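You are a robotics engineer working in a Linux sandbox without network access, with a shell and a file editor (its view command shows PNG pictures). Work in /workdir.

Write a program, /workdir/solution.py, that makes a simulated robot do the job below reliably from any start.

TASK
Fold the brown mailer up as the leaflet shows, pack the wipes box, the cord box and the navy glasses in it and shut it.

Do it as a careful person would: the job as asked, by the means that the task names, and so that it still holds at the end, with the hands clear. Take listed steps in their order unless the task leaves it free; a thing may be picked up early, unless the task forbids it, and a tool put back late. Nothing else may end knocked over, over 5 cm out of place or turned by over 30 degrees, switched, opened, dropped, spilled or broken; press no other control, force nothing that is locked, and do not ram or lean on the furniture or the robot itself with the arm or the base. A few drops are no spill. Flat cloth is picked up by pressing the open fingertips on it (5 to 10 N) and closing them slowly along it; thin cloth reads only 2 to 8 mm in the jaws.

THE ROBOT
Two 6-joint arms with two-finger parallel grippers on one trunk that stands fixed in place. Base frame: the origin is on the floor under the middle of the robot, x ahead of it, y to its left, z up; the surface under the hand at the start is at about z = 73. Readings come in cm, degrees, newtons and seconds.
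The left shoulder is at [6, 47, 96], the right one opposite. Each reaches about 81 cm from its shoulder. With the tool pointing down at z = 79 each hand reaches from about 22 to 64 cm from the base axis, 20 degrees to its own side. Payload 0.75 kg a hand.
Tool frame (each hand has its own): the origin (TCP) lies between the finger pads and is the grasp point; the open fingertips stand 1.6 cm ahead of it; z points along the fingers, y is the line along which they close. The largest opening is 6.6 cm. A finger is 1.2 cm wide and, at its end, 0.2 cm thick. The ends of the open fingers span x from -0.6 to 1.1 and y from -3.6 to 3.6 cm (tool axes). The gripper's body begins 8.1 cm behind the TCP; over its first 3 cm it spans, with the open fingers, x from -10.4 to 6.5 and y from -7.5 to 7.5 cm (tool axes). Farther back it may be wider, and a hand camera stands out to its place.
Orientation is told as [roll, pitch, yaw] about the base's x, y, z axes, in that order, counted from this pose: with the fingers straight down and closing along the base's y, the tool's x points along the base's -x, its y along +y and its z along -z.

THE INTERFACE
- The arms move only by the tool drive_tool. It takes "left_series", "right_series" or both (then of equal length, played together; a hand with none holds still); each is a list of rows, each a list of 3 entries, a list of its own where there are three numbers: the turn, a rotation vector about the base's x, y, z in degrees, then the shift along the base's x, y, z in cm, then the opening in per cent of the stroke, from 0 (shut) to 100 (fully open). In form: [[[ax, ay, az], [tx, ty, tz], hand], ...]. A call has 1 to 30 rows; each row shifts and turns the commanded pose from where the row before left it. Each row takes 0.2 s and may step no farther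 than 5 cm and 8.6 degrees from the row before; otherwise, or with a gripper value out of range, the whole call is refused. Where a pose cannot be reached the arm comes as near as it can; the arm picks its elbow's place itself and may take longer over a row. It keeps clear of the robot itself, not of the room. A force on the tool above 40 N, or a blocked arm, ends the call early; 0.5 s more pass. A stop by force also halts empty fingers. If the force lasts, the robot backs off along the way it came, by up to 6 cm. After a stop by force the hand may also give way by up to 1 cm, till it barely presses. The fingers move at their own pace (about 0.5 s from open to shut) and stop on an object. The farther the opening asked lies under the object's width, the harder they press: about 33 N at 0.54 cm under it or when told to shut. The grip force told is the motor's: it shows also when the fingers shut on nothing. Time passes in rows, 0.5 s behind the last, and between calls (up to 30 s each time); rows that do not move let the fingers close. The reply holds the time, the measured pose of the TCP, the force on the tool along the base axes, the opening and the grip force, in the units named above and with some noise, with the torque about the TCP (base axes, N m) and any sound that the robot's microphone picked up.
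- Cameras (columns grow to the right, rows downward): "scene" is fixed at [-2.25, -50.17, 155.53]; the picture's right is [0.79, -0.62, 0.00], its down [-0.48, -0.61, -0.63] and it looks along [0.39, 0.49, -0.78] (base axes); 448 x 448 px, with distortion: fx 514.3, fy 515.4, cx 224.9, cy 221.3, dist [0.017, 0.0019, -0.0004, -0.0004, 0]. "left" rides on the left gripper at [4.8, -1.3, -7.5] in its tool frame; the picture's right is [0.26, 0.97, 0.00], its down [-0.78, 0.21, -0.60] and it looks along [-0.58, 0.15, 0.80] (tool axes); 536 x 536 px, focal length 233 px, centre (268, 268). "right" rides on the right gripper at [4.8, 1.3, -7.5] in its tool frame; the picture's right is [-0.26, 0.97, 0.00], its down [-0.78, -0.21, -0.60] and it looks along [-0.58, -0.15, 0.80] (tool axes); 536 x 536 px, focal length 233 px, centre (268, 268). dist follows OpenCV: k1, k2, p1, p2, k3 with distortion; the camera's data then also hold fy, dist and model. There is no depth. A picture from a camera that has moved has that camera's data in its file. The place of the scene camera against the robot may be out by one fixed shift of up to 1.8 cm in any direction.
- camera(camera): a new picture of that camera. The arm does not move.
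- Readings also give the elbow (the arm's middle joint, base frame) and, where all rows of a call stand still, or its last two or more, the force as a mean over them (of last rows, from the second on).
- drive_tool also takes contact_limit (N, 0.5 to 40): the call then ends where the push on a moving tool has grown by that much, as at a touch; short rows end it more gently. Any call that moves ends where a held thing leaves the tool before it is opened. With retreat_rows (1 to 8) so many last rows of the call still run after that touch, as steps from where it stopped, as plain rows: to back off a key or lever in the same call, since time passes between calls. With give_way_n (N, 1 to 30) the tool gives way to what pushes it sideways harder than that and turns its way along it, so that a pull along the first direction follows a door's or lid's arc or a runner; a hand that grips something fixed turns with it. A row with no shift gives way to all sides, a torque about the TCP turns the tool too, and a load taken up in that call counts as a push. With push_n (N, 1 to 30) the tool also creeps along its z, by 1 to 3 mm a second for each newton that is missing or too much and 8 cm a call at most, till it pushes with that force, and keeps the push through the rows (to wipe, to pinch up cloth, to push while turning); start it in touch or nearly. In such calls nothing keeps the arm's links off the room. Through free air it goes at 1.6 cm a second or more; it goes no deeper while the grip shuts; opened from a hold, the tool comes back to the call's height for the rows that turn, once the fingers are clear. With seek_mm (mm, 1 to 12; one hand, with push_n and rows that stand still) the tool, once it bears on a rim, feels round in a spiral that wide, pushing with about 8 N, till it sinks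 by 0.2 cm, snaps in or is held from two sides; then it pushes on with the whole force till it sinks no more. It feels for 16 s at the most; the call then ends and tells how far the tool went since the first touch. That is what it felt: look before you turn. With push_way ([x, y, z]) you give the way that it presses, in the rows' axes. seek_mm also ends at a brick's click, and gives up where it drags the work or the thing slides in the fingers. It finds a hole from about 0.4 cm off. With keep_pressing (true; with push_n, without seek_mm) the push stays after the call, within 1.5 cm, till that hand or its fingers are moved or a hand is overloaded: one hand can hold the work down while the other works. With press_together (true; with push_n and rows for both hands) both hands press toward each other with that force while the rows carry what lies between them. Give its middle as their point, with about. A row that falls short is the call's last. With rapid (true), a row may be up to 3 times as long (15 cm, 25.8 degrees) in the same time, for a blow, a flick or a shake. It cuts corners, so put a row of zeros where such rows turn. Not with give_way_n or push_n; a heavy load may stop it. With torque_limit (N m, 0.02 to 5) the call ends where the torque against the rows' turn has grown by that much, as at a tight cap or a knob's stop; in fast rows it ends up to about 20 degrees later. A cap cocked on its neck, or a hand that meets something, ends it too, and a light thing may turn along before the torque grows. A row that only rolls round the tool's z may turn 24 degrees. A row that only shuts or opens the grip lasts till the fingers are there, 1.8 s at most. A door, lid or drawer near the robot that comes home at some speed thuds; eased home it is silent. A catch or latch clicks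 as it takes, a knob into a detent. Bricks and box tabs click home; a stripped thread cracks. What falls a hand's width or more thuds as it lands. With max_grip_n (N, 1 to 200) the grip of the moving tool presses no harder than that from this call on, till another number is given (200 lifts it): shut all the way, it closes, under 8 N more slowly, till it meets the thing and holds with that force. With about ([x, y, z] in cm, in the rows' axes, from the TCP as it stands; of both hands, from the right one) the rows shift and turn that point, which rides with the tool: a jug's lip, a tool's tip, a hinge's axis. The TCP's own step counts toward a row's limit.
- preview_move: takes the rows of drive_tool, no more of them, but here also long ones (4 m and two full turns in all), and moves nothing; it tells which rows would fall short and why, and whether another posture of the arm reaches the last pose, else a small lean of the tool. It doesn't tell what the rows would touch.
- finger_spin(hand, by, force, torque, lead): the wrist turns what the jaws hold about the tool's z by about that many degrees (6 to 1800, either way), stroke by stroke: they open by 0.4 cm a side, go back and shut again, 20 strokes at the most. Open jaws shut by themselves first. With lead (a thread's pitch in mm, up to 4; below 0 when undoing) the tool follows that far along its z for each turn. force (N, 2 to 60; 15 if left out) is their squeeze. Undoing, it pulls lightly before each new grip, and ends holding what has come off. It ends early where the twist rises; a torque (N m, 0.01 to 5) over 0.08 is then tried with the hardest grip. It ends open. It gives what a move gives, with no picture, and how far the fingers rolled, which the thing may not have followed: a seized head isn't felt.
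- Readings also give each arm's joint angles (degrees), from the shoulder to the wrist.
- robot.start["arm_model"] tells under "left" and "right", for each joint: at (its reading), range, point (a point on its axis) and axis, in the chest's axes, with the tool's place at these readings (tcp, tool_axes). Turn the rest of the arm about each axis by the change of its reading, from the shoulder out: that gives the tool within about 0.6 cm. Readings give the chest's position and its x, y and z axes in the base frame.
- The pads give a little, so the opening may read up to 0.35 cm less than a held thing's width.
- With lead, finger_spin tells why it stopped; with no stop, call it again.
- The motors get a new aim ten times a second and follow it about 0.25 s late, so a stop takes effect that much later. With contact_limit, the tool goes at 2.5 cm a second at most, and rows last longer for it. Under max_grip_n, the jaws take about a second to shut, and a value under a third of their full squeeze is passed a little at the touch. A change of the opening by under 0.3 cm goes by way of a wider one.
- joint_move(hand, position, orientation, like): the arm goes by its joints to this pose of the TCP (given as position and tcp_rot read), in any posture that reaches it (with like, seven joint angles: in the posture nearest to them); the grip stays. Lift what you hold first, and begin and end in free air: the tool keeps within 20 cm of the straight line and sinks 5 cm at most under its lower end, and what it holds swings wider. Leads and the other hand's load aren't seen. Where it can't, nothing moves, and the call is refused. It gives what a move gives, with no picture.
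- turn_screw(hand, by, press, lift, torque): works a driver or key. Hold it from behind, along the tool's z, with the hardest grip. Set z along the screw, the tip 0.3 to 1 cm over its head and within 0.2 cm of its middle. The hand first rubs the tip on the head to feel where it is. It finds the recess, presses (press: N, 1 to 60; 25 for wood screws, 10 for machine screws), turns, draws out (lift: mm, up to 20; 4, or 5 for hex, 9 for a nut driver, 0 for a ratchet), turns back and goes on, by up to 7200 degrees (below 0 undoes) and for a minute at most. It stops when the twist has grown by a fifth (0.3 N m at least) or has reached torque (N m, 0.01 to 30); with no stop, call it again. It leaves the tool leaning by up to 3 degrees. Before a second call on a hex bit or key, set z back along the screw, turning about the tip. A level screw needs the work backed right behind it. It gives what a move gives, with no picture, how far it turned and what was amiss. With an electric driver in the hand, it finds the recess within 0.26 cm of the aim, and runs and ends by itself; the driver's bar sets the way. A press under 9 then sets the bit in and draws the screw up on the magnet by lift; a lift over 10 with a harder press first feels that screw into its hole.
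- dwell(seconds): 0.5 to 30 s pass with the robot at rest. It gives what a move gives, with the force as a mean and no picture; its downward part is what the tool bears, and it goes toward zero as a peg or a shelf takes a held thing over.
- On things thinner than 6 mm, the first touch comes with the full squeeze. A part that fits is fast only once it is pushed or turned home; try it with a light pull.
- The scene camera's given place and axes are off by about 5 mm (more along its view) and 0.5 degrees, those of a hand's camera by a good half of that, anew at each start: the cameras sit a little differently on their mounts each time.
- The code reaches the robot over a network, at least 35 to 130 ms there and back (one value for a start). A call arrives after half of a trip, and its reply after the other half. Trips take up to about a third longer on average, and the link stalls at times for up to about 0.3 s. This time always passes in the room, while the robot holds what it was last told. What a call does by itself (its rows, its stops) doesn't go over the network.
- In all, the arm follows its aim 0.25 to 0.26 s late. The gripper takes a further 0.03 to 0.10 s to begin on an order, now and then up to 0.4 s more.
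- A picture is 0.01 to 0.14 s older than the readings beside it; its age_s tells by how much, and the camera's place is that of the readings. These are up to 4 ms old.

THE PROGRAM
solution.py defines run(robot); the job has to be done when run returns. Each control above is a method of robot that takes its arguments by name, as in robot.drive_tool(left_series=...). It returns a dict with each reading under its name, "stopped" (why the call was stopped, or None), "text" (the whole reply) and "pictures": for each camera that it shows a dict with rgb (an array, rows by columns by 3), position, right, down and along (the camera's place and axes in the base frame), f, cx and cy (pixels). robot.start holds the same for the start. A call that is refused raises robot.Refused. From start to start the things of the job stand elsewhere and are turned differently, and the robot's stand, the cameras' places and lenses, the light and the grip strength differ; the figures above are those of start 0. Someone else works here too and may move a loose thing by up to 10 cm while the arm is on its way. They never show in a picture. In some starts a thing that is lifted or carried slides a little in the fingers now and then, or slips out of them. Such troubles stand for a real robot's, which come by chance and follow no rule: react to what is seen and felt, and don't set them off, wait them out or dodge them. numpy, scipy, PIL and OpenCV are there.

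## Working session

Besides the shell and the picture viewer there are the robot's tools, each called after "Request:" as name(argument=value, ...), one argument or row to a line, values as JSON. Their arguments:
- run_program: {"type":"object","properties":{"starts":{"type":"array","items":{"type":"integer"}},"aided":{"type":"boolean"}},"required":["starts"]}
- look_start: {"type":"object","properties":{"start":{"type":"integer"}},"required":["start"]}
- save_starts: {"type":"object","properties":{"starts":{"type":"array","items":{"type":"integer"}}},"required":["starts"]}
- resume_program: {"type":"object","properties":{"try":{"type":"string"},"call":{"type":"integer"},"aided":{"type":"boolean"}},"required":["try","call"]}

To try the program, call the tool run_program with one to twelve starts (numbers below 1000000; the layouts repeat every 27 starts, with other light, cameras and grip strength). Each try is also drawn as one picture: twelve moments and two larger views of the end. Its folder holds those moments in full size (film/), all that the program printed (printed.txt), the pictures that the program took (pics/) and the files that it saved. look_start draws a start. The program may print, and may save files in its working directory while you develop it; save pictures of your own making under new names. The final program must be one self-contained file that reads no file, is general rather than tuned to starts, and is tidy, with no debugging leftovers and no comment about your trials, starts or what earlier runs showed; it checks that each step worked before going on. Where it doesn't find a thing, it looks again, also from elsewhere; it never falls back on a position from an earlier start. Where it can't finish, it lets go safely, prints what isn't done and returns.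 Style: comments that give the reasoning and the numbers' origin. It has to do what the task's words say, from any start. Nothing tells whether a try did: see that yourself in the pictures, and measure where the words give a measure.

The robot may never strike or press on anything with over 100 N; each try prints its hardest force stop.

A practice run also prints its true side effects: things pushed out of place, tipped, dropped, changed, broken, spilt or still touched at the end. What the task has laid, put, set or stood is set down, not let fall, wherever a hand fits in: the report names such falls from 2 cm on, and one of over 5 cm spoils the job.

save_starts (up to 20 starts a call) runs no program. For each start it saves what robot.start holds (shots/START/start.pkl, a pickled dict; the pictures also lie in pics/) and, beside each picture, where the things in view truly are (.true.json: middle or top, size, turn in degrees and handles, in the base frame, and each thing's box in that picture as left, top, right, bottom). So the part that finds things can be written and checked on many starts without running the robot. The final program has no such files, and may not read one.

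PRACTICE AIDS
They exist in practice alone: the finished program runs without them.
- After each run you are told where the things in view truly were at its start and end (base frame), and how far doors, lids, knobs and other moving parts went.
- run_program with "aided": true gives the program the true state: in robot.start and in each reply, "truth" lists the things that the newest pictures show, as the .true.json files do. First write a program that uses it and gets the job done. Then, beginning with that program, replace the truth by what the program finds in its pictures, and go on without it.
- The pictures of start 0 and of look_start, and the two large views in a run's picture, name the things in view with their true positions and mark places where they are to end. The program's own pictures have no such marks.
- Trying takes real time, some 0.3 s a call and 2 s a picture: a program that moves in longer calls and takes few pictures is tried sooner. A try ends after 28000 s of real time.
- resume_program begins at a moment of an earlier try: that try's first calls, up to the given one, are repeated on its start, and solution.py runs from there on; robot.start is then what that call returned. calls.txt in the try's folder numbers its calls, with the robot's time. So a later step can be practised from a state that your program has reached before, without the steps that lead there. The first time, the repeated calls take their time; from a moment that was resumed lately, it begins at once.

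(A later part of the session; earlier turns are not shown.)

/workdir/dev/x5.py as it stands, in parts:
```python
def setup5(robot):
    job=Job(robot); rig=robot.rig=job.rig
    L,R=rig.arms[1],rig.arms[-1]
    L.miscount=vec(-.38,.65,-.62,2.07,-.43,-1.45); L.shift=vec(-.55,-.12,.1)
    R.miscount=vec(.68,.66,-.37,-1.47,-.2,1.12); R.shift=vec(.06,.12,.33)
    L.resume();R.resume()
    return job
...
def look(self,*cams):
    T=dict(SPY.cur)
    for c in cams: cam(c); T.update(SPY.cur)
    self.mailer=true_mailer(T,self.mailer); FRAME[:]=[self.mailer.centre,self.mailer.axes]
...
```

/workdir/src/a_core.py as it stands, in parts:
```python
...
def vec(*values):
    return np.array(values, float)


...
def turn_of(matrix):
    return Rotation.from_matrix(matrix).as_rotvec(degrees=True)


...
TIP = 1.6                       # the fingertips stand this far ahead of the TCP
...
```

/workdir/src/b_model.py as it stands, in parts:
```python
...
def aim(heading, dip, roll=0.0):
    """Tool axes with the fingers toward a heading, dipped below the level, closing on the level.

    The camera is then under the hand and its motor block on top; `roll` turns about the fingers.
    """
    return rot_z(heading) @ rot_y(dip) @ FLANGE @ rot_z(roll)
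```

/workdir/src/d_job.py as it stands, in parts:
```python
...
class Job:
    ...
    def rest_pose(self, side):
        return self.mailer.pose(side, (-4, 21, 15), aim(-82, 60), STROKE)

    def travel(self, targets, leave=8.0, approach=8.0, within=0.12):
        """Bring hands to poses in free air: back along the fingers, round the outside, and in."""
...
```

```bash
cd /workdir; cat src/a_core.py src/b_model.py; cat dev/wrap.py dev/x5.py dev/chk.py
```

```text
from collections import namedtuple

import cv2
import numpy as np
from scipy.ndimage import map_coordinates
from scipy.optimize import least_squares
from scipy.spatial.transform import Rotation

# ---------------------------------------------------------------- geometry
# Lengths are in cm, angles in degrees and forces in newtons throughout.

X, Y, Z = np.eye(3)
LEFT, RIGHT = 1, -1
SIDES = (LEFT, RIGHT)
NAME = {LEFT: "left", RIGHT: "right"}


class Trouble(Exception):
    """A step could not be done; the text says which."""


def vec(*values):
    return np.array(values, float)


def unit(v):
    return np.asarray(v, float) / np.linalg.norm(v)


def sin(angle):
    return np.sin(np.radians(angle))


def cos(angle):
    return np.cos(np.radians(angle))


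def atan2(y, x):
    return np.degrees(np.arctan2(y, x))


def wrap(angle, period=360.0):
    return (angle + period / 2) % period - period / 2


def rot_x(a):
    c, s = cos(a), sin(a)
    return np.array([[1, 0, 0], [0, c, -s], [0, s, c]])


def rot_y(a):
    c, s = cos(a), sin(a)
    return np.array([[c, 0, s], [0, 1, 0], [-s, 0, c]])


def rot_z(a):
    c, s = cos(a), sin(a)
    return np.array([[c, -s, 0], [s, c, 0], [0, 0, 1]])


def turn(rotation_vector):
    return Rotation.from_rotvec(rotation_vector, degrees=True).as_matrix()


def turn_of(matrix):
    return Rotation.from_matrix(matrix).as_rotvec(degrees=True)


def tool_axes(along, x_hint):
    """The tool's axes with the fingers along a direction and x as near to a hint as can be."""
    z = unit(along)
    x = unit(x_hint - z * (x_hint @ z))
    return np.column_stack([x, np.cross(z, x), z])


# ---------------------------------------------------------------- the arms
# Link lengths and joint ranges are those of robot.start["arm_model"].

ELBOW = vec(5.955, 0, 30)
FOREARM, HAND = 30.0, 19.97
TIP = 1.6                       # the fingertips stand this far ahead of the TCP
STROKE = 6.6
FLANGE = np.array([[0, 0, 1.0], [0, 1, 0], [-1, 0, 0]])
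JOINT_LOW, JOINT_HIGH = vec(-175, -104, 2, -175, -105, -175), vec(175, 70, 178, 175, 126, 175)
# The joints are springs with friction. Measured as command minus reading: degrees lost to
# friction, degrees of sag per N m of weight, and degrees given per N m from outside.
FRICTION = vec(0.29, 0.62, 0.52, 0.07, 0.11, 0.29)
SAG = vec(0, -0.11, -0.24, -1.2, -0.6, -0.8)
GIVE = vec(0.6, 0.22, 0.25, 0.72, 0.72, 1.0)

# A hand's goal: the point between the fingertips, the tool's axes, the opening, the force to exert.
Pose = namedtuple("Pose", "tip axes gap push", defaults=(np.zeros(3),))


def shoulder(side):
    return vec(6, 47 * side, 96)


def chain(side, q):
    """TCP, tool axes, and a point and the axis of each joint, at the joint angles q."""
    waist = rot_z(q[0])
    upper = waist @ rot_y(q[1])
    fore = upper @ rot_y(q[2] - 90)
    rolled = fore @ rot_x(q[3])
    hand = rolled @ rot_y(q[4]) @ rot_x(q[5])
    root = shoulder(side)
    elbow = root + upper @ ELBOW
    wrist = elbow + fore[:, 0] * FOREARM
    points = np.array([root, root, elbow, wrist, wrist, wrist])
    axes = np.array([Z, waist[:, 1], waist[:, 1], fore[:, 0], rolled[:, 1], hand[:, 0]])
    return wrist + hand[:, 0] * HAND, hand @ FLANGE, points, axes


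def solve_joints(side, tcp, axes, near=None):
    """The joint angles for a pose: with the wrist bent down, or the way that is nearer to `near`."""
    reach = tcp - axes[:, 2] * HAND - shoulder(side)
    upper, bend = np.linalg.norm(ELBOW), atan2(ELBOW[0], ELBOW[2])
    span = min(np.linalg.norm(reach), upper + FOREARM - 1e-6)
    lift = np.degrees(np.arccos((upper ** 2 + span ** 2 - FOREARM ** 2) / (2 * upper * span)))
    inner = np.degrees(np.arccos((upper ** 2 + FOREARM ** 2 - span ** 2) / (2 * upper * FOREARM)))
    arm = vec(atan2(reach[1], reach[0]), atan2(np.hypot(*reach[:2]), reach[2]) - lift - bend,
              180 - inner + bend)
    w = (rot_z(arm[0]) @ rot_y(arm[1] + arm[2] - 90)).T @ axes @ FLANGE.T
    wrist = vec(atan2(w[1, 0], -w[2, 0]), atan2(np.hypot(w[1, 0], w[2, 0]), w[0, 0]),
                atan2(w[0, 1], w[0, 2]))
    flipped = wrap(wrist * vec(1, -1, 1) + vec(180, 0, 180))
    if near is not None and abs(flipped - near[3:]).sum() < abs(wrist - near[3:]).sum():
        wrist = flipped
    return np.r_[arm, wrist]


class Arm:
    """Turns true poses into the commands that bring a soft, slightly miscounted arm there."""

    def __init__(self, side, reading):
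        self.side, self.name = side, NAME[side]
        self.miscount = np.zeros(6)     # true joint angles minus read ones
        self.shift = np.zeros(3)        # true place of the shoulder minus the given one
        self.drag = np.zeros(6)         # which way each joint last moved, from -1 to 1
        self.read(reading)
        self.goal = self.pose()
        self.resume()

    def read(self, reading):
        angles = np.delete(reading[self.name + "_joint angles"], 2).astype(float)
        angles[[0, 3, 5]] *= -self.side
        self.read_tcp = vec(*reading[self.name + "_position"])
        self.read_axes = Rotation.from_euler(
            "xyz", reading[self.name + "_tcp_rot"], degrees=True).as_matrix() @ np.diag([-1, 1, -1])
        self.joints = solve_joints(self.side, self.read_tcp, self.read_axes, angles)
        self.opening = reading[self.name + "_opening"]
        self.force = vec(*reading.get(self.name + "_mean force", reading[self.name + "_wrist_force"]))

    def pose(self):
        """Where the hand truly is."""
        tcp, axes = chain(self.side, self.joints + self.miscount)[:2]
        return Pose(tcp + self.shift + axes[:, 2] * TIP, axes, self.opening)

    def resume(self):
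        """Plan on from where the hand is; only right while nothing bears on it."""
        self.goal = self.pose()._replace(gap=self.goal.gap)
        self.planned = self.joints
        self.command = self.command_for(self.joints, np.zeros(3))

    def joints_for(self, pose, near=None):
        tcp = pose.tip - pose.axes[:, 2] * TIP - self.shift
        return solve_joints(self.side, tcp, pose.axes, near) - self.miscount

    def command_for(self, q, push):
        tcp, axes, points, pivots = chain(self.side, q)
        # Weight (N), centre and last carrying joint of the upper arm, the forearm and the hand.
        links = ((7.7, points[1] + 0.75 * (points[2] - points[1]), 1),
                 (7.3, points[2] + pivots[3] * 18.8, 2), (7.0, points[3] + axes @ vec(-2.2, 0, 9.8), 5))
        weight = sum((np.cross(centre - points, -load * Z) * pivots).sum(1) * (np.arange(6) <= last)
                     for load, centre, last in links) / 100
        outside = (np.cross(tcp + axes[:, 2] * TIP - points, push) * pivots).sum(1) / 100
        return chain(self.side, q + SAG * weight + FRICTION * self.drag + GIVE * outside)[:2]

    def step(self, pose):
        """The turn and shift of the command that take the hand on to a pose close by."""
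        q = self.joints_for(pose, self.planned)
        self.drag = np.clip(self.drag + (q - self.planned) / 0.06, -1, 1)
        before, self.command = self.command, self.command_for(q, pose.push)
        self.planned, self.goal = q, pose
        return turn_of(self.command[1] @ before[1].T), self.command[0] - before[0]

    def between(self, a, b, share):
        """A pose on the straight way from a to b.

        Wide turns follow the joints, which keeps the wrist clear of its dead point.
        """
        spin = turn_of(b.axes @ a.axes.T)
        axes = turn(spin * share) @ a.axes
        if self.swing(a, b) > 30:
            first, last = self.joints_for(a), self.joints_for(b)
            axes = chain(self.side, first + (last - first) * share + self.miscount)[1]
        return Pose(a.tip + (b.tip - a.tip) * share, axes, a.gap + (b.gap - a.gap) * share,
                    a.push + (b.push - a.push) * share)

    def swing(self, a, b):
        """How far the joint that turns most has to turn from a to b."""
        return abs(self.joints_for(b) - self.joints_for(a)).max()


class Rig:
    """Both arms, moved together along lists of poses."""

    def __init__(self, robot):
        self.robot = robot
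        self.arms = {side: Arm(side, robot.start) for side in SIDES}
        self.heard = ""

    def move(self, paths, pace=3.0, turn_pace=7.0, rest=0, free=False, **options):
        """Follow paths {side: poses} in step, at `pace` cm a row. False if the robot stopped short.

        With free, the hands end in free air, and their readings correct the planning.
        """
        paths = {side: [path] if isinstance(path, Pose) else path for side, path in paths.items()}
        rows = {side: [] for side in paths}
        for index in range(max(map(len, paths.values()))):
            legs = {side: (self.arms[side].goal, path[min(index, len(path) - 1)])
                    for side, path in paths.items()}
            count = int(max(max(np.linalg.norm(b.tip - a.tip) / pace, np.linalg.norm(b.push - a.push) / 8,
                                self.arms[side].swing(a, b) / turn_pace)
                            for side, (a, b) in legs.items())) + 1
            for k in range(1, count + 1):
                steps = {side: self.arms[side].step(self.arms[side].between(a, b, k / count))
                         for side, (a, b) in legs.items()}
                # A row may hold 8.6 degrees and 5 cm at the most.
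                parts = int(max(max(np.linalg.norm(spin) / 8.4, np.linalg.norm(shift) / 4.8)
                                for spin, shift in steps.values())) + 1
                for side, (spin, shift) in steps.items():
                    opening = float(np.clip(self.arms[side].goal.gap / STROKE * 100, 0, 100))
                    rows[side] += [[(spin / parts).tolist(), (shift / parts).tolist(), opening]] * parts
        for series in rows.values():
            series += [[[0, 0, 0], [0, 0, 0], series[-1][2]]] * rest
        self.heard = ""
        for first in range(0, max(map(len, rows.values())), 30):
            reply = self.robot.drive_tool(
                **{NAME[side] + "_series": series[first:first + 30] for side, series in rows.items()}, **options)
            self.heard += reply["text"]
            for arm in self.arms.values():
                arm.read(reply)
            # A stop resets the commands of both hands, a pose out of reach that of the one.
            reset = [arm for arm in self.arms.values()
                     if reply["stopped"] or arm.name + " hand out of reach" in reply["text"]]
            for arm in reset:
                arm.resume()
            if reset:
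                return False
        for side in paths if free else ():
            self.arms[side].resume()
        return True

    def place(self, paths, within=0.1, **options):
        """Move through free air, and correct until the readings agree with the last poses."""
        ends = {side: path if isinstance(path, Pose) else path[-1] for side, path in paths.items()}
        for _ in range(3):
            if not self.move(paths, free=True, **options):
                return False
            paths = {side: end for side, end in ends.items()
                     if np.linalg.norm(self.arms[side].pose().tip - end.tip) > within}
            if not paths:
                break
        return True


# ---------------------------------------------------------------- the mailer
# Its own axes: u toward the lid, v to the left, z up, from the middle of the base on the table.
# The outlines were measured on pictures of the flat blank.

TABLE = 73.0
CARD = 0.3
HALF_DEPTH, HALF_WIDTH = 5.15, 9.83     # the base's creases
WALL = 6.3                              # from a wall's foot crease to its top
EAR_CREASE, WING_CREASE, TUCK_CREASE = 9.48, 8.7, 21.41
SIDE_END = 22.95                        # the free edge of an inner wall

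# A panel hangs on its parent by a crease that lies `at` from the middle in the direction `out`.
Panel = namedtuple("Panel", "parent out at outline")


def cut_blank():
    def box(u0, u1, v):
        return np.array([(u0, -v), (u1, -v), (u1, v), (u0, v)], float)

    panels = {
        "base": Panel(None, X, 0, box(-HALF_DEPTH, HALF_DEPTH, HALF_WIDTH)),
        "front": Panel("base", -X, HALF_DEPTH, box(-11.43, -HALF_DEPTH, EAR_CREASE)),
        "back": Panel("base", X, HALF_DEPTH, box(HALF_DEPTH, 11.45, EAR_CREASE)),
        "lid": Panel("back", X, 11.45, box(11.45, TUCK_CREASE, WING_CREASE)),
        "tuck": Panel("lid", X, TUCK_CREASE, np.array([
            (TUCK_CREASE, -8.1), (25.2, -8.1), (26.5, -7.55), (27.05, -6.2),
            (27.05, 6.2), (26.5, 7.55), (25.2, 8.1), (TUCK_CREASE, 8.1)])),
    }
    ear = np.array([(5.4, EAR_CREASE), (11.35, EAR_CREASE), (11.35, 11.3), (9.7, 14.1), (5.4, 14.1)])
    for side in SIDES:
        for name, parent, at, outline in (
                ("back ear", "back", EAR_CREASE, ear),
                ("front ear", "front", EAR_CREASE, ear[::-1] * (-1, 1)),
                ("outer", "base", HALF_WIDTH, [(-5.28, HALF_WIDTH), (5.28, HALF_WIDTH), (5.28, 16.12), (-5.28, 16.12)]),
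                ("top", ("outer", side), 16.12, [(-4.85, 16.12), (4.85, 16.12), (4.85, 16.82), (-4.85, 16.82)]),
                ("inner", ("top", side), 16.82, [(-4.85, 16.82), (4.85, 16.82), (4.7, SIDE_END), (-4.7, SIDE_END)]),
                ("wing", "lid", WING_CREASE, [(11.7, WING_CREASE), (20.95, WING_CREASE), (18.8, 13.95),
                                              (15.9, 13.95), (13.9, 12.7), (12.35, 10.9)])):
            panels[name, side] = Panel(parent, Y * side, at, (np.array(outline) * (1, side))[::side])
    return panels


PANELS = cut_blank()
CREASES = [name for name in PANELS if name != "base"]


class Mailer:
    """Where the mailer lies, and how far each crease is folded."""

    def __init__(self, x, y, yaw, angles=None):
        self.centre, self.yaw, self.axes = vec(x, y, TABLE), yaw, rot_z(yaw)
        self.angles = {**dict.fromkeys(CREASES, 0.0), **(angles or {})}

    def folded(self, angles):
        return Mailer(*self.centre[:2], self.yaw, {**self.angles, **angles})

    def frames(self):
        """For each panel, the turn and shift that take it from the flat blank to its place."""
        frames = {"base": (self.axes, self.centre)}
        for name in CREASES:
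            panel = PANELS[name]
            angle = self.angles[name]
            fold = rot_y(-angle * panel.out[0]) if panel.out[0] else rot_x(angle * panel.out[1])
            pivot = panel.out * panel.at + Z * CARD / 2
            axes, origin = frames[panel.parent]
            frames[name] = axes @ fold, origin + axes @ (pivot - fold @ pivot)
        return frames

    def point(self, panel, u, v, z=CARD / 2):
        """Where a point of the flat blank now is, in the mailer's own axes."""
        axes, origin = self.frames()[panel]
        return (axes @ vec(u, v, z) + origin - self.centre) @ self.axes

    def pose(self, side, point, axes, gap=0.0, push=(0, 0, 0), spot=(0, 0, 0)):
        """A hand's pose from the mailer's axes, given for the left hand and mirrored for the right.

        `spot` is the part of the hand that is to be at the point, from between the fingertips.
        """
        mirror = np.diag([1.0, side, 1.0])
        frame = self.axes @ mirror
        return Pose(self.centre + frame @ (vec(*point) - axes @ vec(*spot)), frame @ axes @ mirror,
                    gap, frame @ vec(*push))


def aim(heading, dip, roll=0.0):
    """Tool axes with the fingers toward a heading, dipped below the level, closing on the level.

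    The camera is then under the hand and its motor block on top; `roll` turns about the fingers.
    """
    return rot_z(heading) @ rot_y(dip) @ FLANGE @ rot_z(roll)

# ================= dev only =================
import pickle, base64, zlib, traceback
np.set_printoptions(precision=2,suppress=True,linewidth=200)
class Spy:
    def __init__(s,robot,n0=0):
        s.r=robot; s.start=robot.start; s.Refused=robot.Refused; s.n=n0; s.log=[dict(robot.start,kind='start',n=n0)]; s.seen={}; s.note(robot.start); s.rig=None; s.states={}
    def note(s,r):
        s.cur={}
        for q in r.get('truth') or []: s.seen[q['name']]=q; s.cur[q['name']]=q
    def __getattr__(s,name):
        f=getattr(s.r,name)
        def g(**kw):
            r=f(**kw); s.n+=1; d=dict(r,kind=name,n=s.n); s.note(r)
            if s.rig: d['goal']={k:tuple(a.goal) for k,a in s.rig.arms.items()}
            s.log.append(d)
            if name!='camera':
                ex=[l[:170] for l in r['text'].split('\n') if not l.startswith(('left_','right_','chest','time_s')) and 'joints allow' not in l and 'stops so far' not in l]
                if ex: print('  #',s.n,ex)
            return r
        return g
    def save(s): pickle.dump(s.log,open('log.pkl','wb')); pickle.dump(s.states,open('states.pkl','wb'))
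    def tr(s):
        o=''
        q=s.cur.get('brown mailer')
        if q: o+=f" | M{q['centre']} {q['yaw']+90:.0f} t{q['tilt']}"
        for n,q in sorted(s.cur.items()):
            if 'now' in q and 'mailer' in n and abs(q['now'])>0.9: o+=f" {''.join(w[0] for w in n.split()[2:])}={q['now']:.0f}"
        return o
SPY=None; FRAME=[np.zeros(3),np.eye(3)]
def rep(tag,*sides):
    o=f'{SPY.n} {tag}:'; c,M=FRAME
    for k in sides:
        a=SPY.rig.arms[k]; p=a.pose()
        o+=f" {a.name[0]} p{(p.tip-c)@M} e{(p.tip-a.goal.tip)@M} F{(a.force@M).round()} g{a.opening}"
    print(' '.join((o+SPY.tr()).split()))
def run(robot):
    global SPY
    SPY=Spy(robot,globals().get('N0',0))
    try: main(SPY)
    finally: SPY.save()
def setup5(robot):
    job=Job(robot); rig=robot.rig=job.rig
    L,R=rig.arms[1],rig.arms[-1]
    L.miscount=vec(-.38,.65,-.62,2.07,-.43,-1.45); L.shift=vec(-.55,-.12,.1)
    R.miscount=vec(.68,.66,-.37,-1.47,-.2,1.12); R.shift=vec(.06,.12,.33)
    L.resume();R.resume()
    return job
def cam(*n):
    for c in n: SPY.camera(camera=c)
TN={'front':'front wall','back':'back wall','lid':'lid','tuck':'tuck flap'}
for s_ in SIDES: TN.update({(k,s_):NAME[s_]+' '+v for k,v in{'back ear':'back ear','front ear':'front ear','outer':'outer wall','top':'wall top','inner':'inner wall','wing':'lid wing'}.items()})
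def true_mailer(T,old=None):
    ang=dict(old.angles) if old else {}
    ang.update({k:T['brown mailer '+v]['now'] for k,v in TN.items() if 'brown mailer '+v in T})
    if 'brown mailer' not in T: return old.folded(ang)
    q=T['brown mailer']; yaw=wrap(q['yaw']+90); c=vec(*q['centre'][:2]); ys=[yaw]; cs=[c]
    for k in('front','back',('outer',1),('outer',-1)):
        t=T.get('brown mailer '+TN[k])
        if t:
            o=PANELS[k].out*PANELS[k].at; d=vec(*t['pivot'][:2])-c; cs.append(c+d-(rot_z(yaw)@o)[:2])
            if k[0]=='outer': ys.append(yaw+wrap(atan2(d[1],d[0])-atan2(o[1],o[0])-yaw))
    return Mailer(*np.mean(cs,0),np.mean(ys),ang)
def look(self,*cams):
    T=dict(SPY.cur)
    for c in cams: cam(c); T.update(SPY.cur)
    self.mailer=true_mailer(T,self.mailer); FRAME[:]=[self.mailer.centre,self.mailer.axes]
Job.look=look
import sys,glob,itertools
exec(''.join(open(f).read() for f in sorted(glob.glob('/workdir/src/[ab]_*.py'))))
from scipy.spatial import ConvexHull, cKDTree
np.set_printoptions(precision=1,suppress=True,linewidth=200)
def bx(x,y,z): return np.array(list(itertools.product(x,y,z)),float)
def parts(side,gap):
    o=gap/2; P={}
    for s in(1,-1):
        P['fin%+d'%s]=np.vstack([bx((-.55,.55),(s*o,s*(o+.2)),(1.6,)),bx((-1.7,1.6),(s*(o+.3),s*(o+2.1)),(-2.4,)),bx((-2.6,2.7),(s*(o+.6),s*(o+2.85)),(-5,)),bx((-2.8,2.7),(s*(o+.7),s*(o+2.85)),(-7.7,))])
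    P['rail']=bx((-3,3),(-7.5,7.5),(-7.9,-12))
    P['block']=bx((-10.8,-5.5),(-2.1,2.1),(-9,-14.5)); P['stalk']=bx((-6,-3),(-1.5,1.5),(-11,-14))
    y=-1.3*side; P['cam']=bx((3,6.6),(y-.9,y+.9),(-7.1,-9.5)); P['wrist']=bx((-3.2,3),(-3,3),(-12,-22))
    return P
_c={}
def hull(V):
    Hh=ConvexHull(V); pts=[]
    for s in Hh.simplices:
        a,b,c=V[s]; n=int(max(np.linalg.norm(a-b),np.linalg.norm(a-c),np.linalg.norm(b-c))/.5)+1
        pts+=[a+(b-a)*i/n+(c-a)*j/n for i in range(n+1) for j in range(n+1-i)]
    pts=np.array(pts); _,i=np.unique(np.round(pts/.3),axis=0,return_index=True)
    return np.vstack([V,pts[i]])
def cloud(side,pose):
    k=(side,round(pose.gap*2)/2)
    if k not in _c:
        P=parts(*k); c=[hull(v) for v in P.values()]
        _c[k]=np.vstack(c)-Z*TIP,np.concatenate([[n]*len(x) for n,x in zip(P,c)])
    pts,lab=_c[k]; lab=np.where(pts[:,2]>-1.5,'tip',lab); pts=pts@pose.axes.T+pose.tip
    q=solve_joints(side,pose.tip-pose.axes[:,2]*TIP,pose.axes)
    t,_,o,a=chain(side,q); e,w=o[2],o[3]; n1=a[1]; n2=np.cross(a[3],n1)
    fa=np.array([e+(w-e)*t+3.2*(n1*np.cos(k)+n2*np.sin(k)) for t in np.linspace(0,1.05,22) for k in np.arange(0,6.28,.52)])
    return np.vstack([pts,fa]),np.r_[lab,['fore']*len(fa)],q
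def pdist(pts,m):
    out={}
    for n,(A_,o) in m.frames().items():
        l=(pts-o)@A_; O=PANELS[n].outline; E=np.roll(O,-1,0)-O; N=np.c_[E[:,1],-E[:,0]]/np.linalg.norm(E,axis=1)[:,None]
        d=((l[:,None,:2]-O)*N).sum(2).max(1); z=abs(l[:,2]-.15)-.15
        out[n]=np.where(z<.2,np.where(d<0,np.where(z<0,d,z),np.hypot(d,np.maximum(z,0))),np.hypot(np.maximum(d,0),z))
    return out
def chk(tag,m,poses,lim=1.2):
    C={s:cloud(s,p) for s,p in poses.items()}; o=f'{tag}:'
    for s,(pts,lab,q) in C.items():
        o+=f' [{NAME[s][0]} q{q.round().astype(int)}'+('!!' if ((q<JOINT_LOW+2)|(q>JOINT_HIGH-2)).any() or q[4]<14 else '')
        D=pdist(pts,m); D['table']=pts[:,2]-73
        d=np.c_[pts[:,0]-17.6,np.maximum(pts[:,2]-83.3,77.3-pts[:,2])]; D['slab']=np.linalg.norm(np.maximum(d,0),axis=1)+np.minimum(d.max(1),0)
        for n,d in D.items():
            for l in set(lab[d<lim])-{'tip'}: o+=f" {l}/{n if isinstance(n,str) else n[0]}={d[lab==l].min():.1f}" if not(l.startswith('fin') and d[lab==l].min()>.1) else ''
        o+=']'
    if len(C)==2:
        d,i=cKDTree(C[1][0]).query(C[-1][0]); j=d.argmin(); o+=f' hands {d[j]:.1f} {C[1][1][i[j]]}/{C[-1][1][j]}'
    print(' '.join(o.split()))
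def clear(m,s,pose,skip=()):
    pts,lab,q=cloud(s,pose); k=~np.isin(lab,['tip','fin+1','fin-1']); pts=pts[k][::3]
    D=pdist(pts,m); d=np.c_[pts[:,0]-17.6,np.maximum(pts[:,2]-83.3,77.3-pts[:,2])]
    return min(min(v.min() for n,v in D.items() if n not in skip),(pts[:,2]-73).min(),(np.linalg.norm(np.maximum(d,0),axis=1)+np.minimum(d.max(1),0)).min()),q
```

```bash
cd /workdir; ls runs/014_start5 runs/014_start5/pics runs/014_start5/film; cat runs/014_start5/calls.txt | head -24; cat dev/mont.py
```

```text
runs/014_start5:
calls.txt
film
film.png
log.pkl
pics
printed.txt
solution.py
states.pkl

runs/014_start5/film:
00_0s.png
01_7s.png
02_31s.png
03_45s.png
04_50s.png
05_69s.png
06_84s.png
07_98s.png
08_110s.png
09_124s.png
10_148s.png
11_152s.png

runs/014_start5/pics:
000_left.json
000_left.png
000_right.json
000_right.png
000_scene.json
000_scene.png
005_scene.json
005_scene.png
026_scene.json
026_scene.png
040_scene.json
040_scene.png
060_scene.json
060_scene.png
069_scene.json
069_scene.png
089_scene.json
089_scene.png
1 2.8 s drive_tool
2 3.5 s drive_tool
3 7.1 s drive_tool
4 7.2 s camera
5 14.4 s drive_tool
6 15.3 s drive_tool
7 16.1 s drive_tool
8 17.1 s drive_tool
9 18.7 s drive_tool
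10 24.1 s drive_tool
11 24.9 s drive_tool
12 26.2 s drive_tool
13 27.8 s drive_tool
14 31.4 s drive_tool
15 34.4 s drive_tool
16 36.0 s drive_tool
17 38.8 s drive_tool
18 40.5 s drive_tool
19 44.7 s drive_tool
20 44.8 s camera
21 47.5 s drive_tool
22 48.3 s drive_tool
23 50.1 s drive_tool
24 52.6 s drive_tool
#!/usr/bin/env python3
# mont.py RUN [a:b | list] [cols] [size]  -> out/m.png ; hand pictures are turned upright
import sys,glob,os
import numpy as np, cv2
run=sys.argv[1]
d=sorted(glob.glob('runs/%03d_start%s'%(int(run.split('_')[0]),(run+'_*').split('_')[1])))[0] if run!='l' else sorted(glob.glob('runs/*'),key=lambda p:int(p.split('/')[1].split('_')[0]))[-1]
fs=sorted(glob.glob(d+'/pics/*.png'),key=lambda p:(int(os.path.basename(p).split('_')[0]),p))
sel=sys.argv[2] if len(sys.argv)>2 else ':'
if '@' in sel:
    sel,c=sel.split('@'); fs=[f for f in fs if os.path.basename(f).split('_')[1][0] in c]
num=lambda f:int(os.path.basename(f).split('_')[0])
if sel=='film': fs=sorted(glob.glob(d+'/film/*.png'))
elif ':' in sel: fs=eval(f'fs[{sel}]')
elif '-' in sel:
    a,b=map(int,sel.split('-')); fs=[f for f in fs if a<=num(f)<=b]
else: fs=[f for f in fs if num(f) in list(map(int,sel.split(',')))]
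cols=int(sys.argv[3]) if len(sys.argv)>3 else 3
S=int(sys.argv[4]) if len(sys.argv)>4 else 448
ims=[]
for f in fs:
    im=cv2.imread(f)
    if 'scene' not in f and 'film' not in f: im=im[::-1,::-1]
    im=cv2.resize(im,(S,S),interpolation=cv2.INTER_AREA if S<im.shape[0] else cv2.INTER_CUBIC)
    im=(255*(im/255.)**0.75).astype(np.uint8)
    cv2.putText(im,os.path.basename(f)[:-4],(3,14),0,0.5,(0,255,255),1)
    ims.append(im)
while len(ims)%cols: ims.append(ims[0]*0)
cv2.imwrite('out/m.png',np.vstack([np.hstack(ims[i:i+cols]) for i in range(0,len(ims),cols)]))
print(d,len(fs))
```

```bash
cd /workdir; python3 dev/mont.py 14_5 film 4 400; ls out
```

```text
runs/014_start5 12
a.png
leaf.png
m.png
m1.png
sc0.png
sc1.png
sc2.png
```

View /workdir/out/m.png

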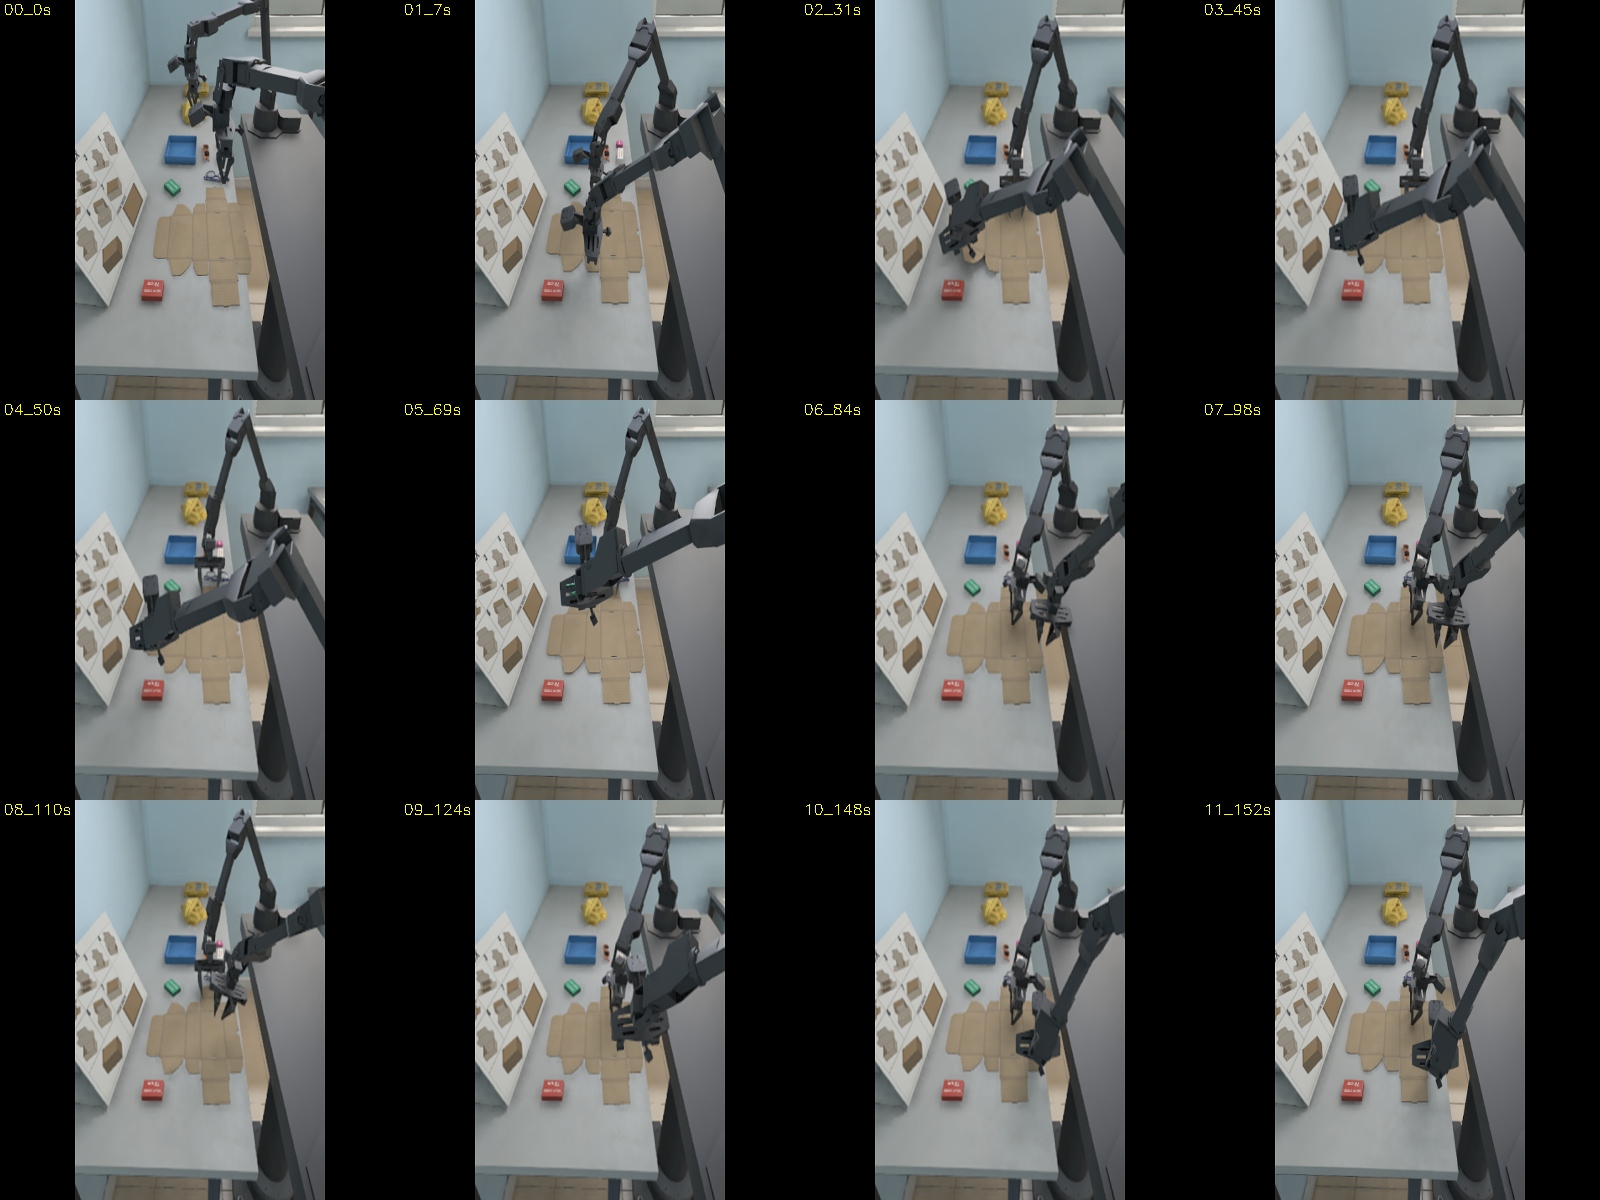

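View /workdir/out/leaf.png

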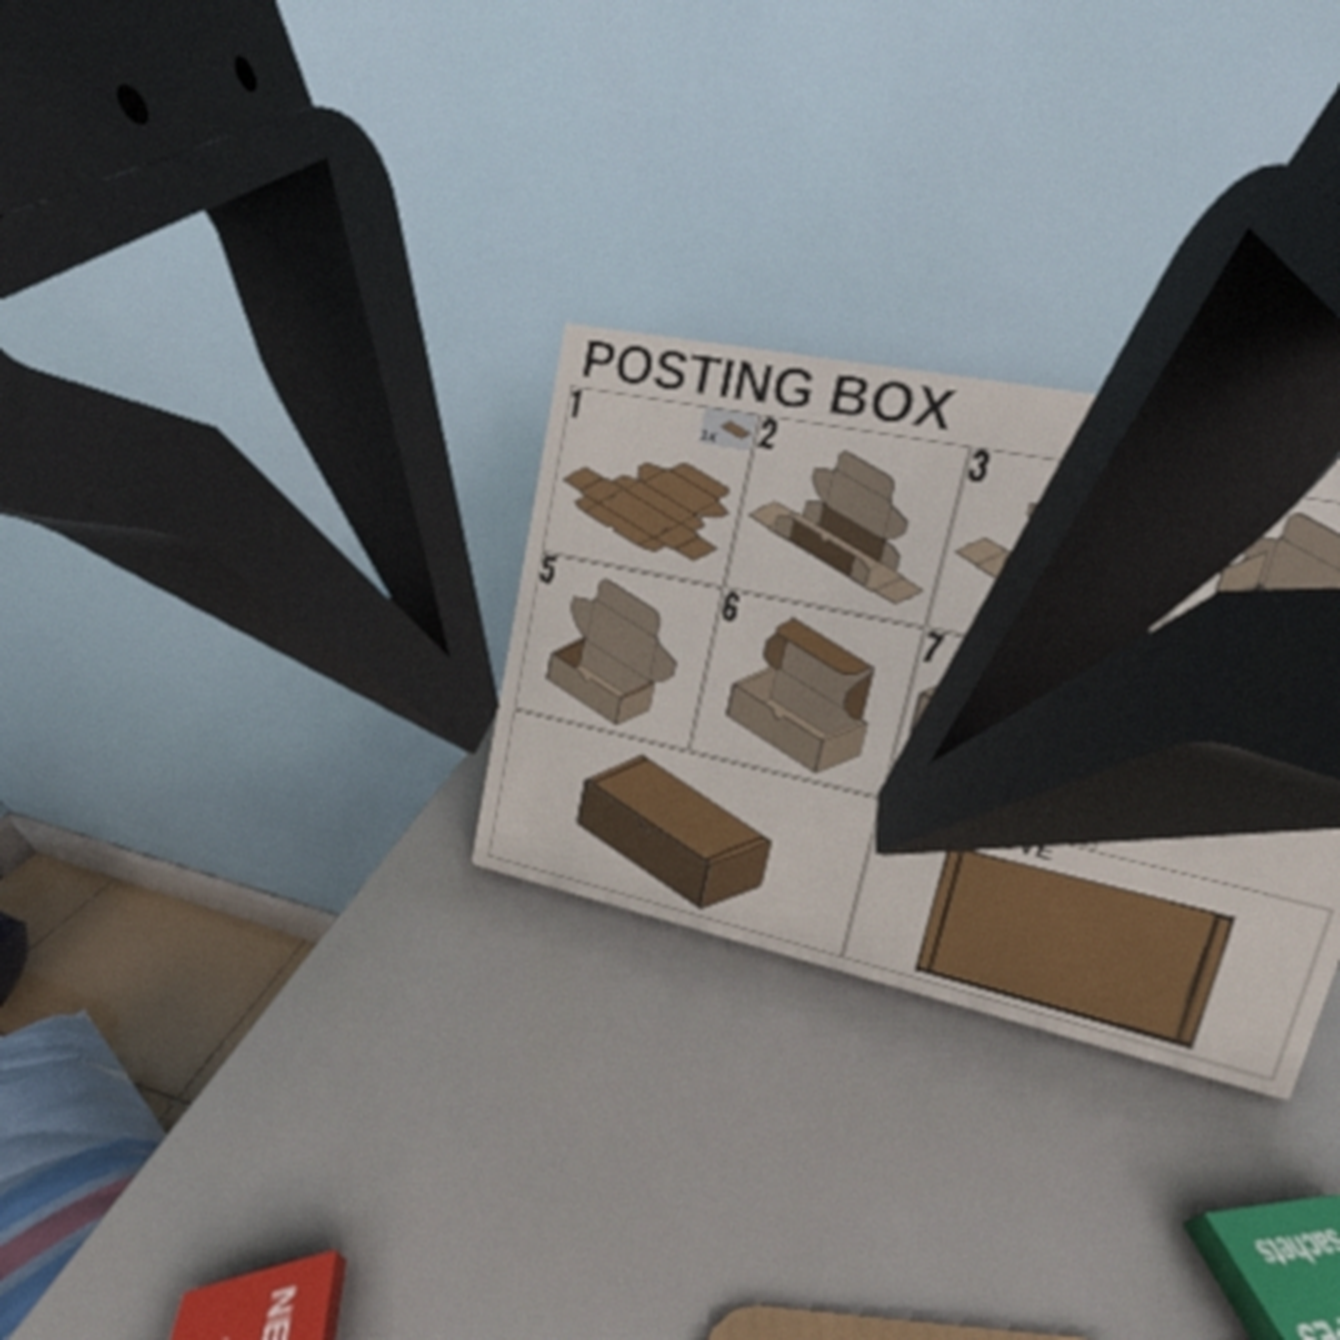

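```bash
cd /workdir; cat > dev/e12.py <<'E'
import re
def main(robot):
    job=setup5(robot); job.look()
    a=job.arms[1]; res=[]
    job.travel({-1:job.rest_pose(-1)._replace(tip=vec(40,-35,90))},approach=0,leave=0,within=5)
    for hd,dip,roll in [(-90,80,0),(-90,60,0),(-90,45,0),(-90,30,0),(0,90,0),(0,80,0),(0,70,0),(0,100,0),(0,110,0),(0,90,180),(0,70,180),(0,50,180),(-110,45,0),(-90,60,90),(-90,60,-90)]:
      for z in (73.2,79):
        ax=aim(hd,dip,roll); tcp=vec(36,8,z)-ax[:,2]*TIP
        rows=[[turn_of(ax@a.command[1].T).tolist(),(tcp-a.command[0]).tolist(),100]]+[[[0,0,0],[-.7,0,0],100]]*29
        t=robot.r.preview_move(left_series=rows)['text']
        m=re.search(r'rows? (\d+)',t); k=int(m.group(1)) if m else 31
        res.append((hd,dip,roll,z,36-.7*(k-2)))
        print(res[-1], t[:260] if len(res)<2 else re.findall(r'\((row[^;]*;[^;)]*)',t)[:1])
    pickle.dump(res,open('res.pkl','wb'))
E
./mk e12
```

```text
(no output)
```

Request:
run_program(
  starts=[5],
  aided=true,
)

```text
start 5: the program ran to its end; ended at 7 s after 31 calls; force stops 0; side effects: none; picture: runs/015_start5/film.png
truly, at the start (base frame, cm): brown mailer middle [33.8, 1.3, 73.1], turned -87.0 degrees; wipes box middle [56.7, -19.9, 73.8], turned 136.0 degrees; brown mailer inside top [34.2, 1.4, 73.3], turned -87.0 degrees; cord box middle [57.9, 21.3, 73.8], turned 0.0 degrees; navy glasses middle [33.9, -26.8, 74.3], turned -11.0 degrees; brown mailer left outer wall middle [33.1, 14.3, 73.1], turned to -0.0 degrees (shut 90.0, open 0.0); brown mailer left back ear middle [41.3, 13.5, 73.1], turned to 0.0 degrees (shut 90.0, open 0.0); brown mailer left wall top middle [32.9, 17.8, 73.1], turned to -0.0 degrees (shut 90.0, open 0.0);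 brown mailer back wall middle [42.1, 1.8, 73.1], turned to -0.0 degrees (shut 90.0, open 0.0); brown mailer left front ear middle [25.0, 12.6, 73.1], turned to -0.0 degrees (shut 90.0, open 0.0); brown mailer front wall middle [25.5, 0.9, 73.1], turned to -0.0 degrees (shut 90.0, open 0.0); navy glasses right temple middle [33.5, -25.9, 73.8], turned to 87.6 degrees (shut 88.0, open 0.0); brown mailer left inner wall middle [32.7, 21.2, 73.1], turned to -0.0 degrees (shut 90.0, open 0.0); navy glasses left temple middle [34.5, -26.0, 73.2], turned to 85.0 degrees (shut 85.0, open 0.0); brown mailer left lid wing middle [49.6, 13.2, 73.1], turned to 0.0 degrees (shut 90.0, open 0.0); orange sunglasses middle [39.6, -44.9, 73.9], turned -87.0 degrees
truly, at the end (base frame, cm): brown mailer middle [33.8, 1.3, 73.1], turned -87.0 degrees; wipes box middle [56.7, -19.9, 73.8], turned 136.0 degrees; brown mailer inside top [34.2, 1.4, 73.3], turned -87.0 degrees; cord box middle [57.9, 21.3, 73.8], turned 0.0 degrees; navy glasses middle [33.9, -26.8, 74.3], turned -11.0 degrees; orange sunglasses middle [39.6, -44.9, 73.9], turned -87.0 degrees; navy glasses right temple middle [33.5, -25.9, 73.8], turned to 87.6 degrees (shut 88.0, open 0.0); navy glasses left temple middle [34.5, -26.0, 73.2], turned to 85.0 degrees (shut 85.0, open 0.0); brown mailer left outer wall middle [33.1, 14.3, 73.1], turned to -0.0 degrees (shut 90.0, open 0.0); blue tray middle [54.5, -45.0, 74.7], turned -90.0 degrees; brown mailer left back ear middle [41.3, 13.5, 73.1], turned to 0.0 degrees (shut 90.0, open 0.0); brown mailer left wall top middle [32.9, 17.8, 73.1], turned to -0.0 degrees (shut 90.0, open 0.0); brown mailer right inner wall middle [34.9, -18.5, 73.1], turned to -0.0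 degrees (shut 90.0, open 0.0); brown mailer back wall middle [42.1, 1.8, 73.1], turned to -0.0 degrees (shut 90.0, open 0.0); brown mailer left front ear middle [25.0, 12.6, 73.1], turned to -0.0 degrees (shut 90.0, open 0.0); brown mailer front wall middle [25.5, 0.9, 73.1], turned to -0.0 degrees (shut 90.0, open 0.0)
truly, parts that move: brown mailer left outer wall turns from 90 (shut) to 0 (open) degrees: -0 at the start, -0 to -0 on the way, -0 at the end; brown mailer left back ear turns from 90 (shut) to 0 (open) degrees: 0 at the start, 0 to 0 on the way, 0 at the end; brown mailer left wall top turns from 90 (shut) to 0 (open) degrees: -0 at the start, -0 to -0 on the way, -0 at the end; brown mailer back wall turns from 90 (shut) to 0 (open) degrees: -0 at the start, -0 to -0 on the way, -0 at the end; brown mailer left front ear turns from 90 (shut) to 0 (open) degrees: -0 at the start, -0 to -0 on the way, -0 at the end; brown mailer front wall turns from 90 (shut) to 0 (open) degrees: -0 at the start, -0 to -0 on the way, -0 at the end; navy glasses right temple turns from 88 (shut) to 0 (open) degrees: 87.6 at the start, 87.6 to 87.6 on the way, 87.6 at the end; brown mailer left inner wall turns from 90 (shut) to 0 (open) degrees: -0 at the start, -0 to -0 on the way, -0 at the end
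grees"]
(-90, 30, 0, 79, 25.5) ["row 17: the arm would meet the robot's body; short by 0.7 cm and 0.0 degrees"]
(0, 90, 0, 73.2, 24.1) ["row 19: the arm would meet the robot's body; short by 0.9 cm and 0.0 degrees"]
(0, 90, 0, 79, 19.900000000000002) ["row 25: the arm would meet the robot's body; short by 0.5 cm and 0.0 degrees"]
(0, 80, 0, 73.2, 26.200000000000003) ["row 16: the arm would meet the robot's body; short by 0.5 cm and 0.0 degrees"]
(0, 80, 0, 79, 20.6) ["row 24: the arm would meet the robot's body; short by 0.7 cm and 0.0 degrees"]
(0, 70, 0, 73.2, 27.6) ["row 14: the arm would meet the robot's body; short by 0.5 cm and 0.0 degrees"]
(0, 70, 0, 79, 22.0) ["row 22: the arm would meet the robot's body; short by 0.8 cm and 0.0 degrees"]
(0, 100, 0, 73.2, 22.0) ["row 22: the arm would meet the robot's body; short by 1.0 cm and 0.0 degrees"]
(0, 100, 0, 79, 19.200000000000003) ["row 26: the arm would meet the robot's body; short by 0.4 cm and 0.0 degrees"]
(0, 110, 0, 73.2, 20.6) ["row 24: the arm would meet the robot's body; short by 0.4 cm and 0.0 degrees"]
(0, 110, 0, 79, 19.200000000000003) ["row 26: the arm would meet the robot's body; short by 0.4 cm and 0.0 degrees"]
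(0, 90, 180, 73.2, 22.0) ["row 22: the arm would meet the robot's body; short by 0.5 cm and 0.0 degrees"]
(0, 90, 180, 79, 19.900000000000002) ["row 25: the arm would meet the robot's body; short by 0.6 cm and 0.0 degrees"]
(0, 70, 180, 73.2, 33.2) ["row 6: the arm would meet the robot's body; short by 0.8 cm and 0.0 degrees"]
(0, 70, 180, 79, 22.0) ["row 22: the arm would meet the robot's body; short by 0.7 cm and 0.0 degrees"]
(0, 50, 180, 73.2, 34.6) ["row 4: the arm would meet the robot's body; short by 0.8 cm and 0.0 degrees"]
(0, 50, 180, 79, 35.3) ["row 3: the arm would meet the robot's body; short by 0.7 cm and 0.0 degrees"]
(-110, 45, 0, 73.2, 23.4) ["row 20: the arm would meet the robot's body; short by 0.5 cm and 0.0 degrees"]
(-110, 45, 0, 79, 22.700000000000003) ["row 21: the arm would meet the robot's body; short by 0.4 cm and 0.0 degrees"]
(-90, 60, 90, 73.2, 36.7) ['row 1: joint 6 at its end (1 is at the shoulder); short by 1.1 cm and 8.0 degrees']
(-90, 60, 90, 79, 20.6) ["row 24: the arm would meet the robot's body; short by 0.8 cm and 0.0 degrees"]
(-90, 60, -90, 73.2, 24.1) ["row 19: the arm would meet the robot's body; short by 0.9 cm and 0.0 degrees"]
(-90, 60, -90, 79, 20.6) ["row 24: the arm would meet the robot's body; short by 0.8 cm and 0.0 degrees"]
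```

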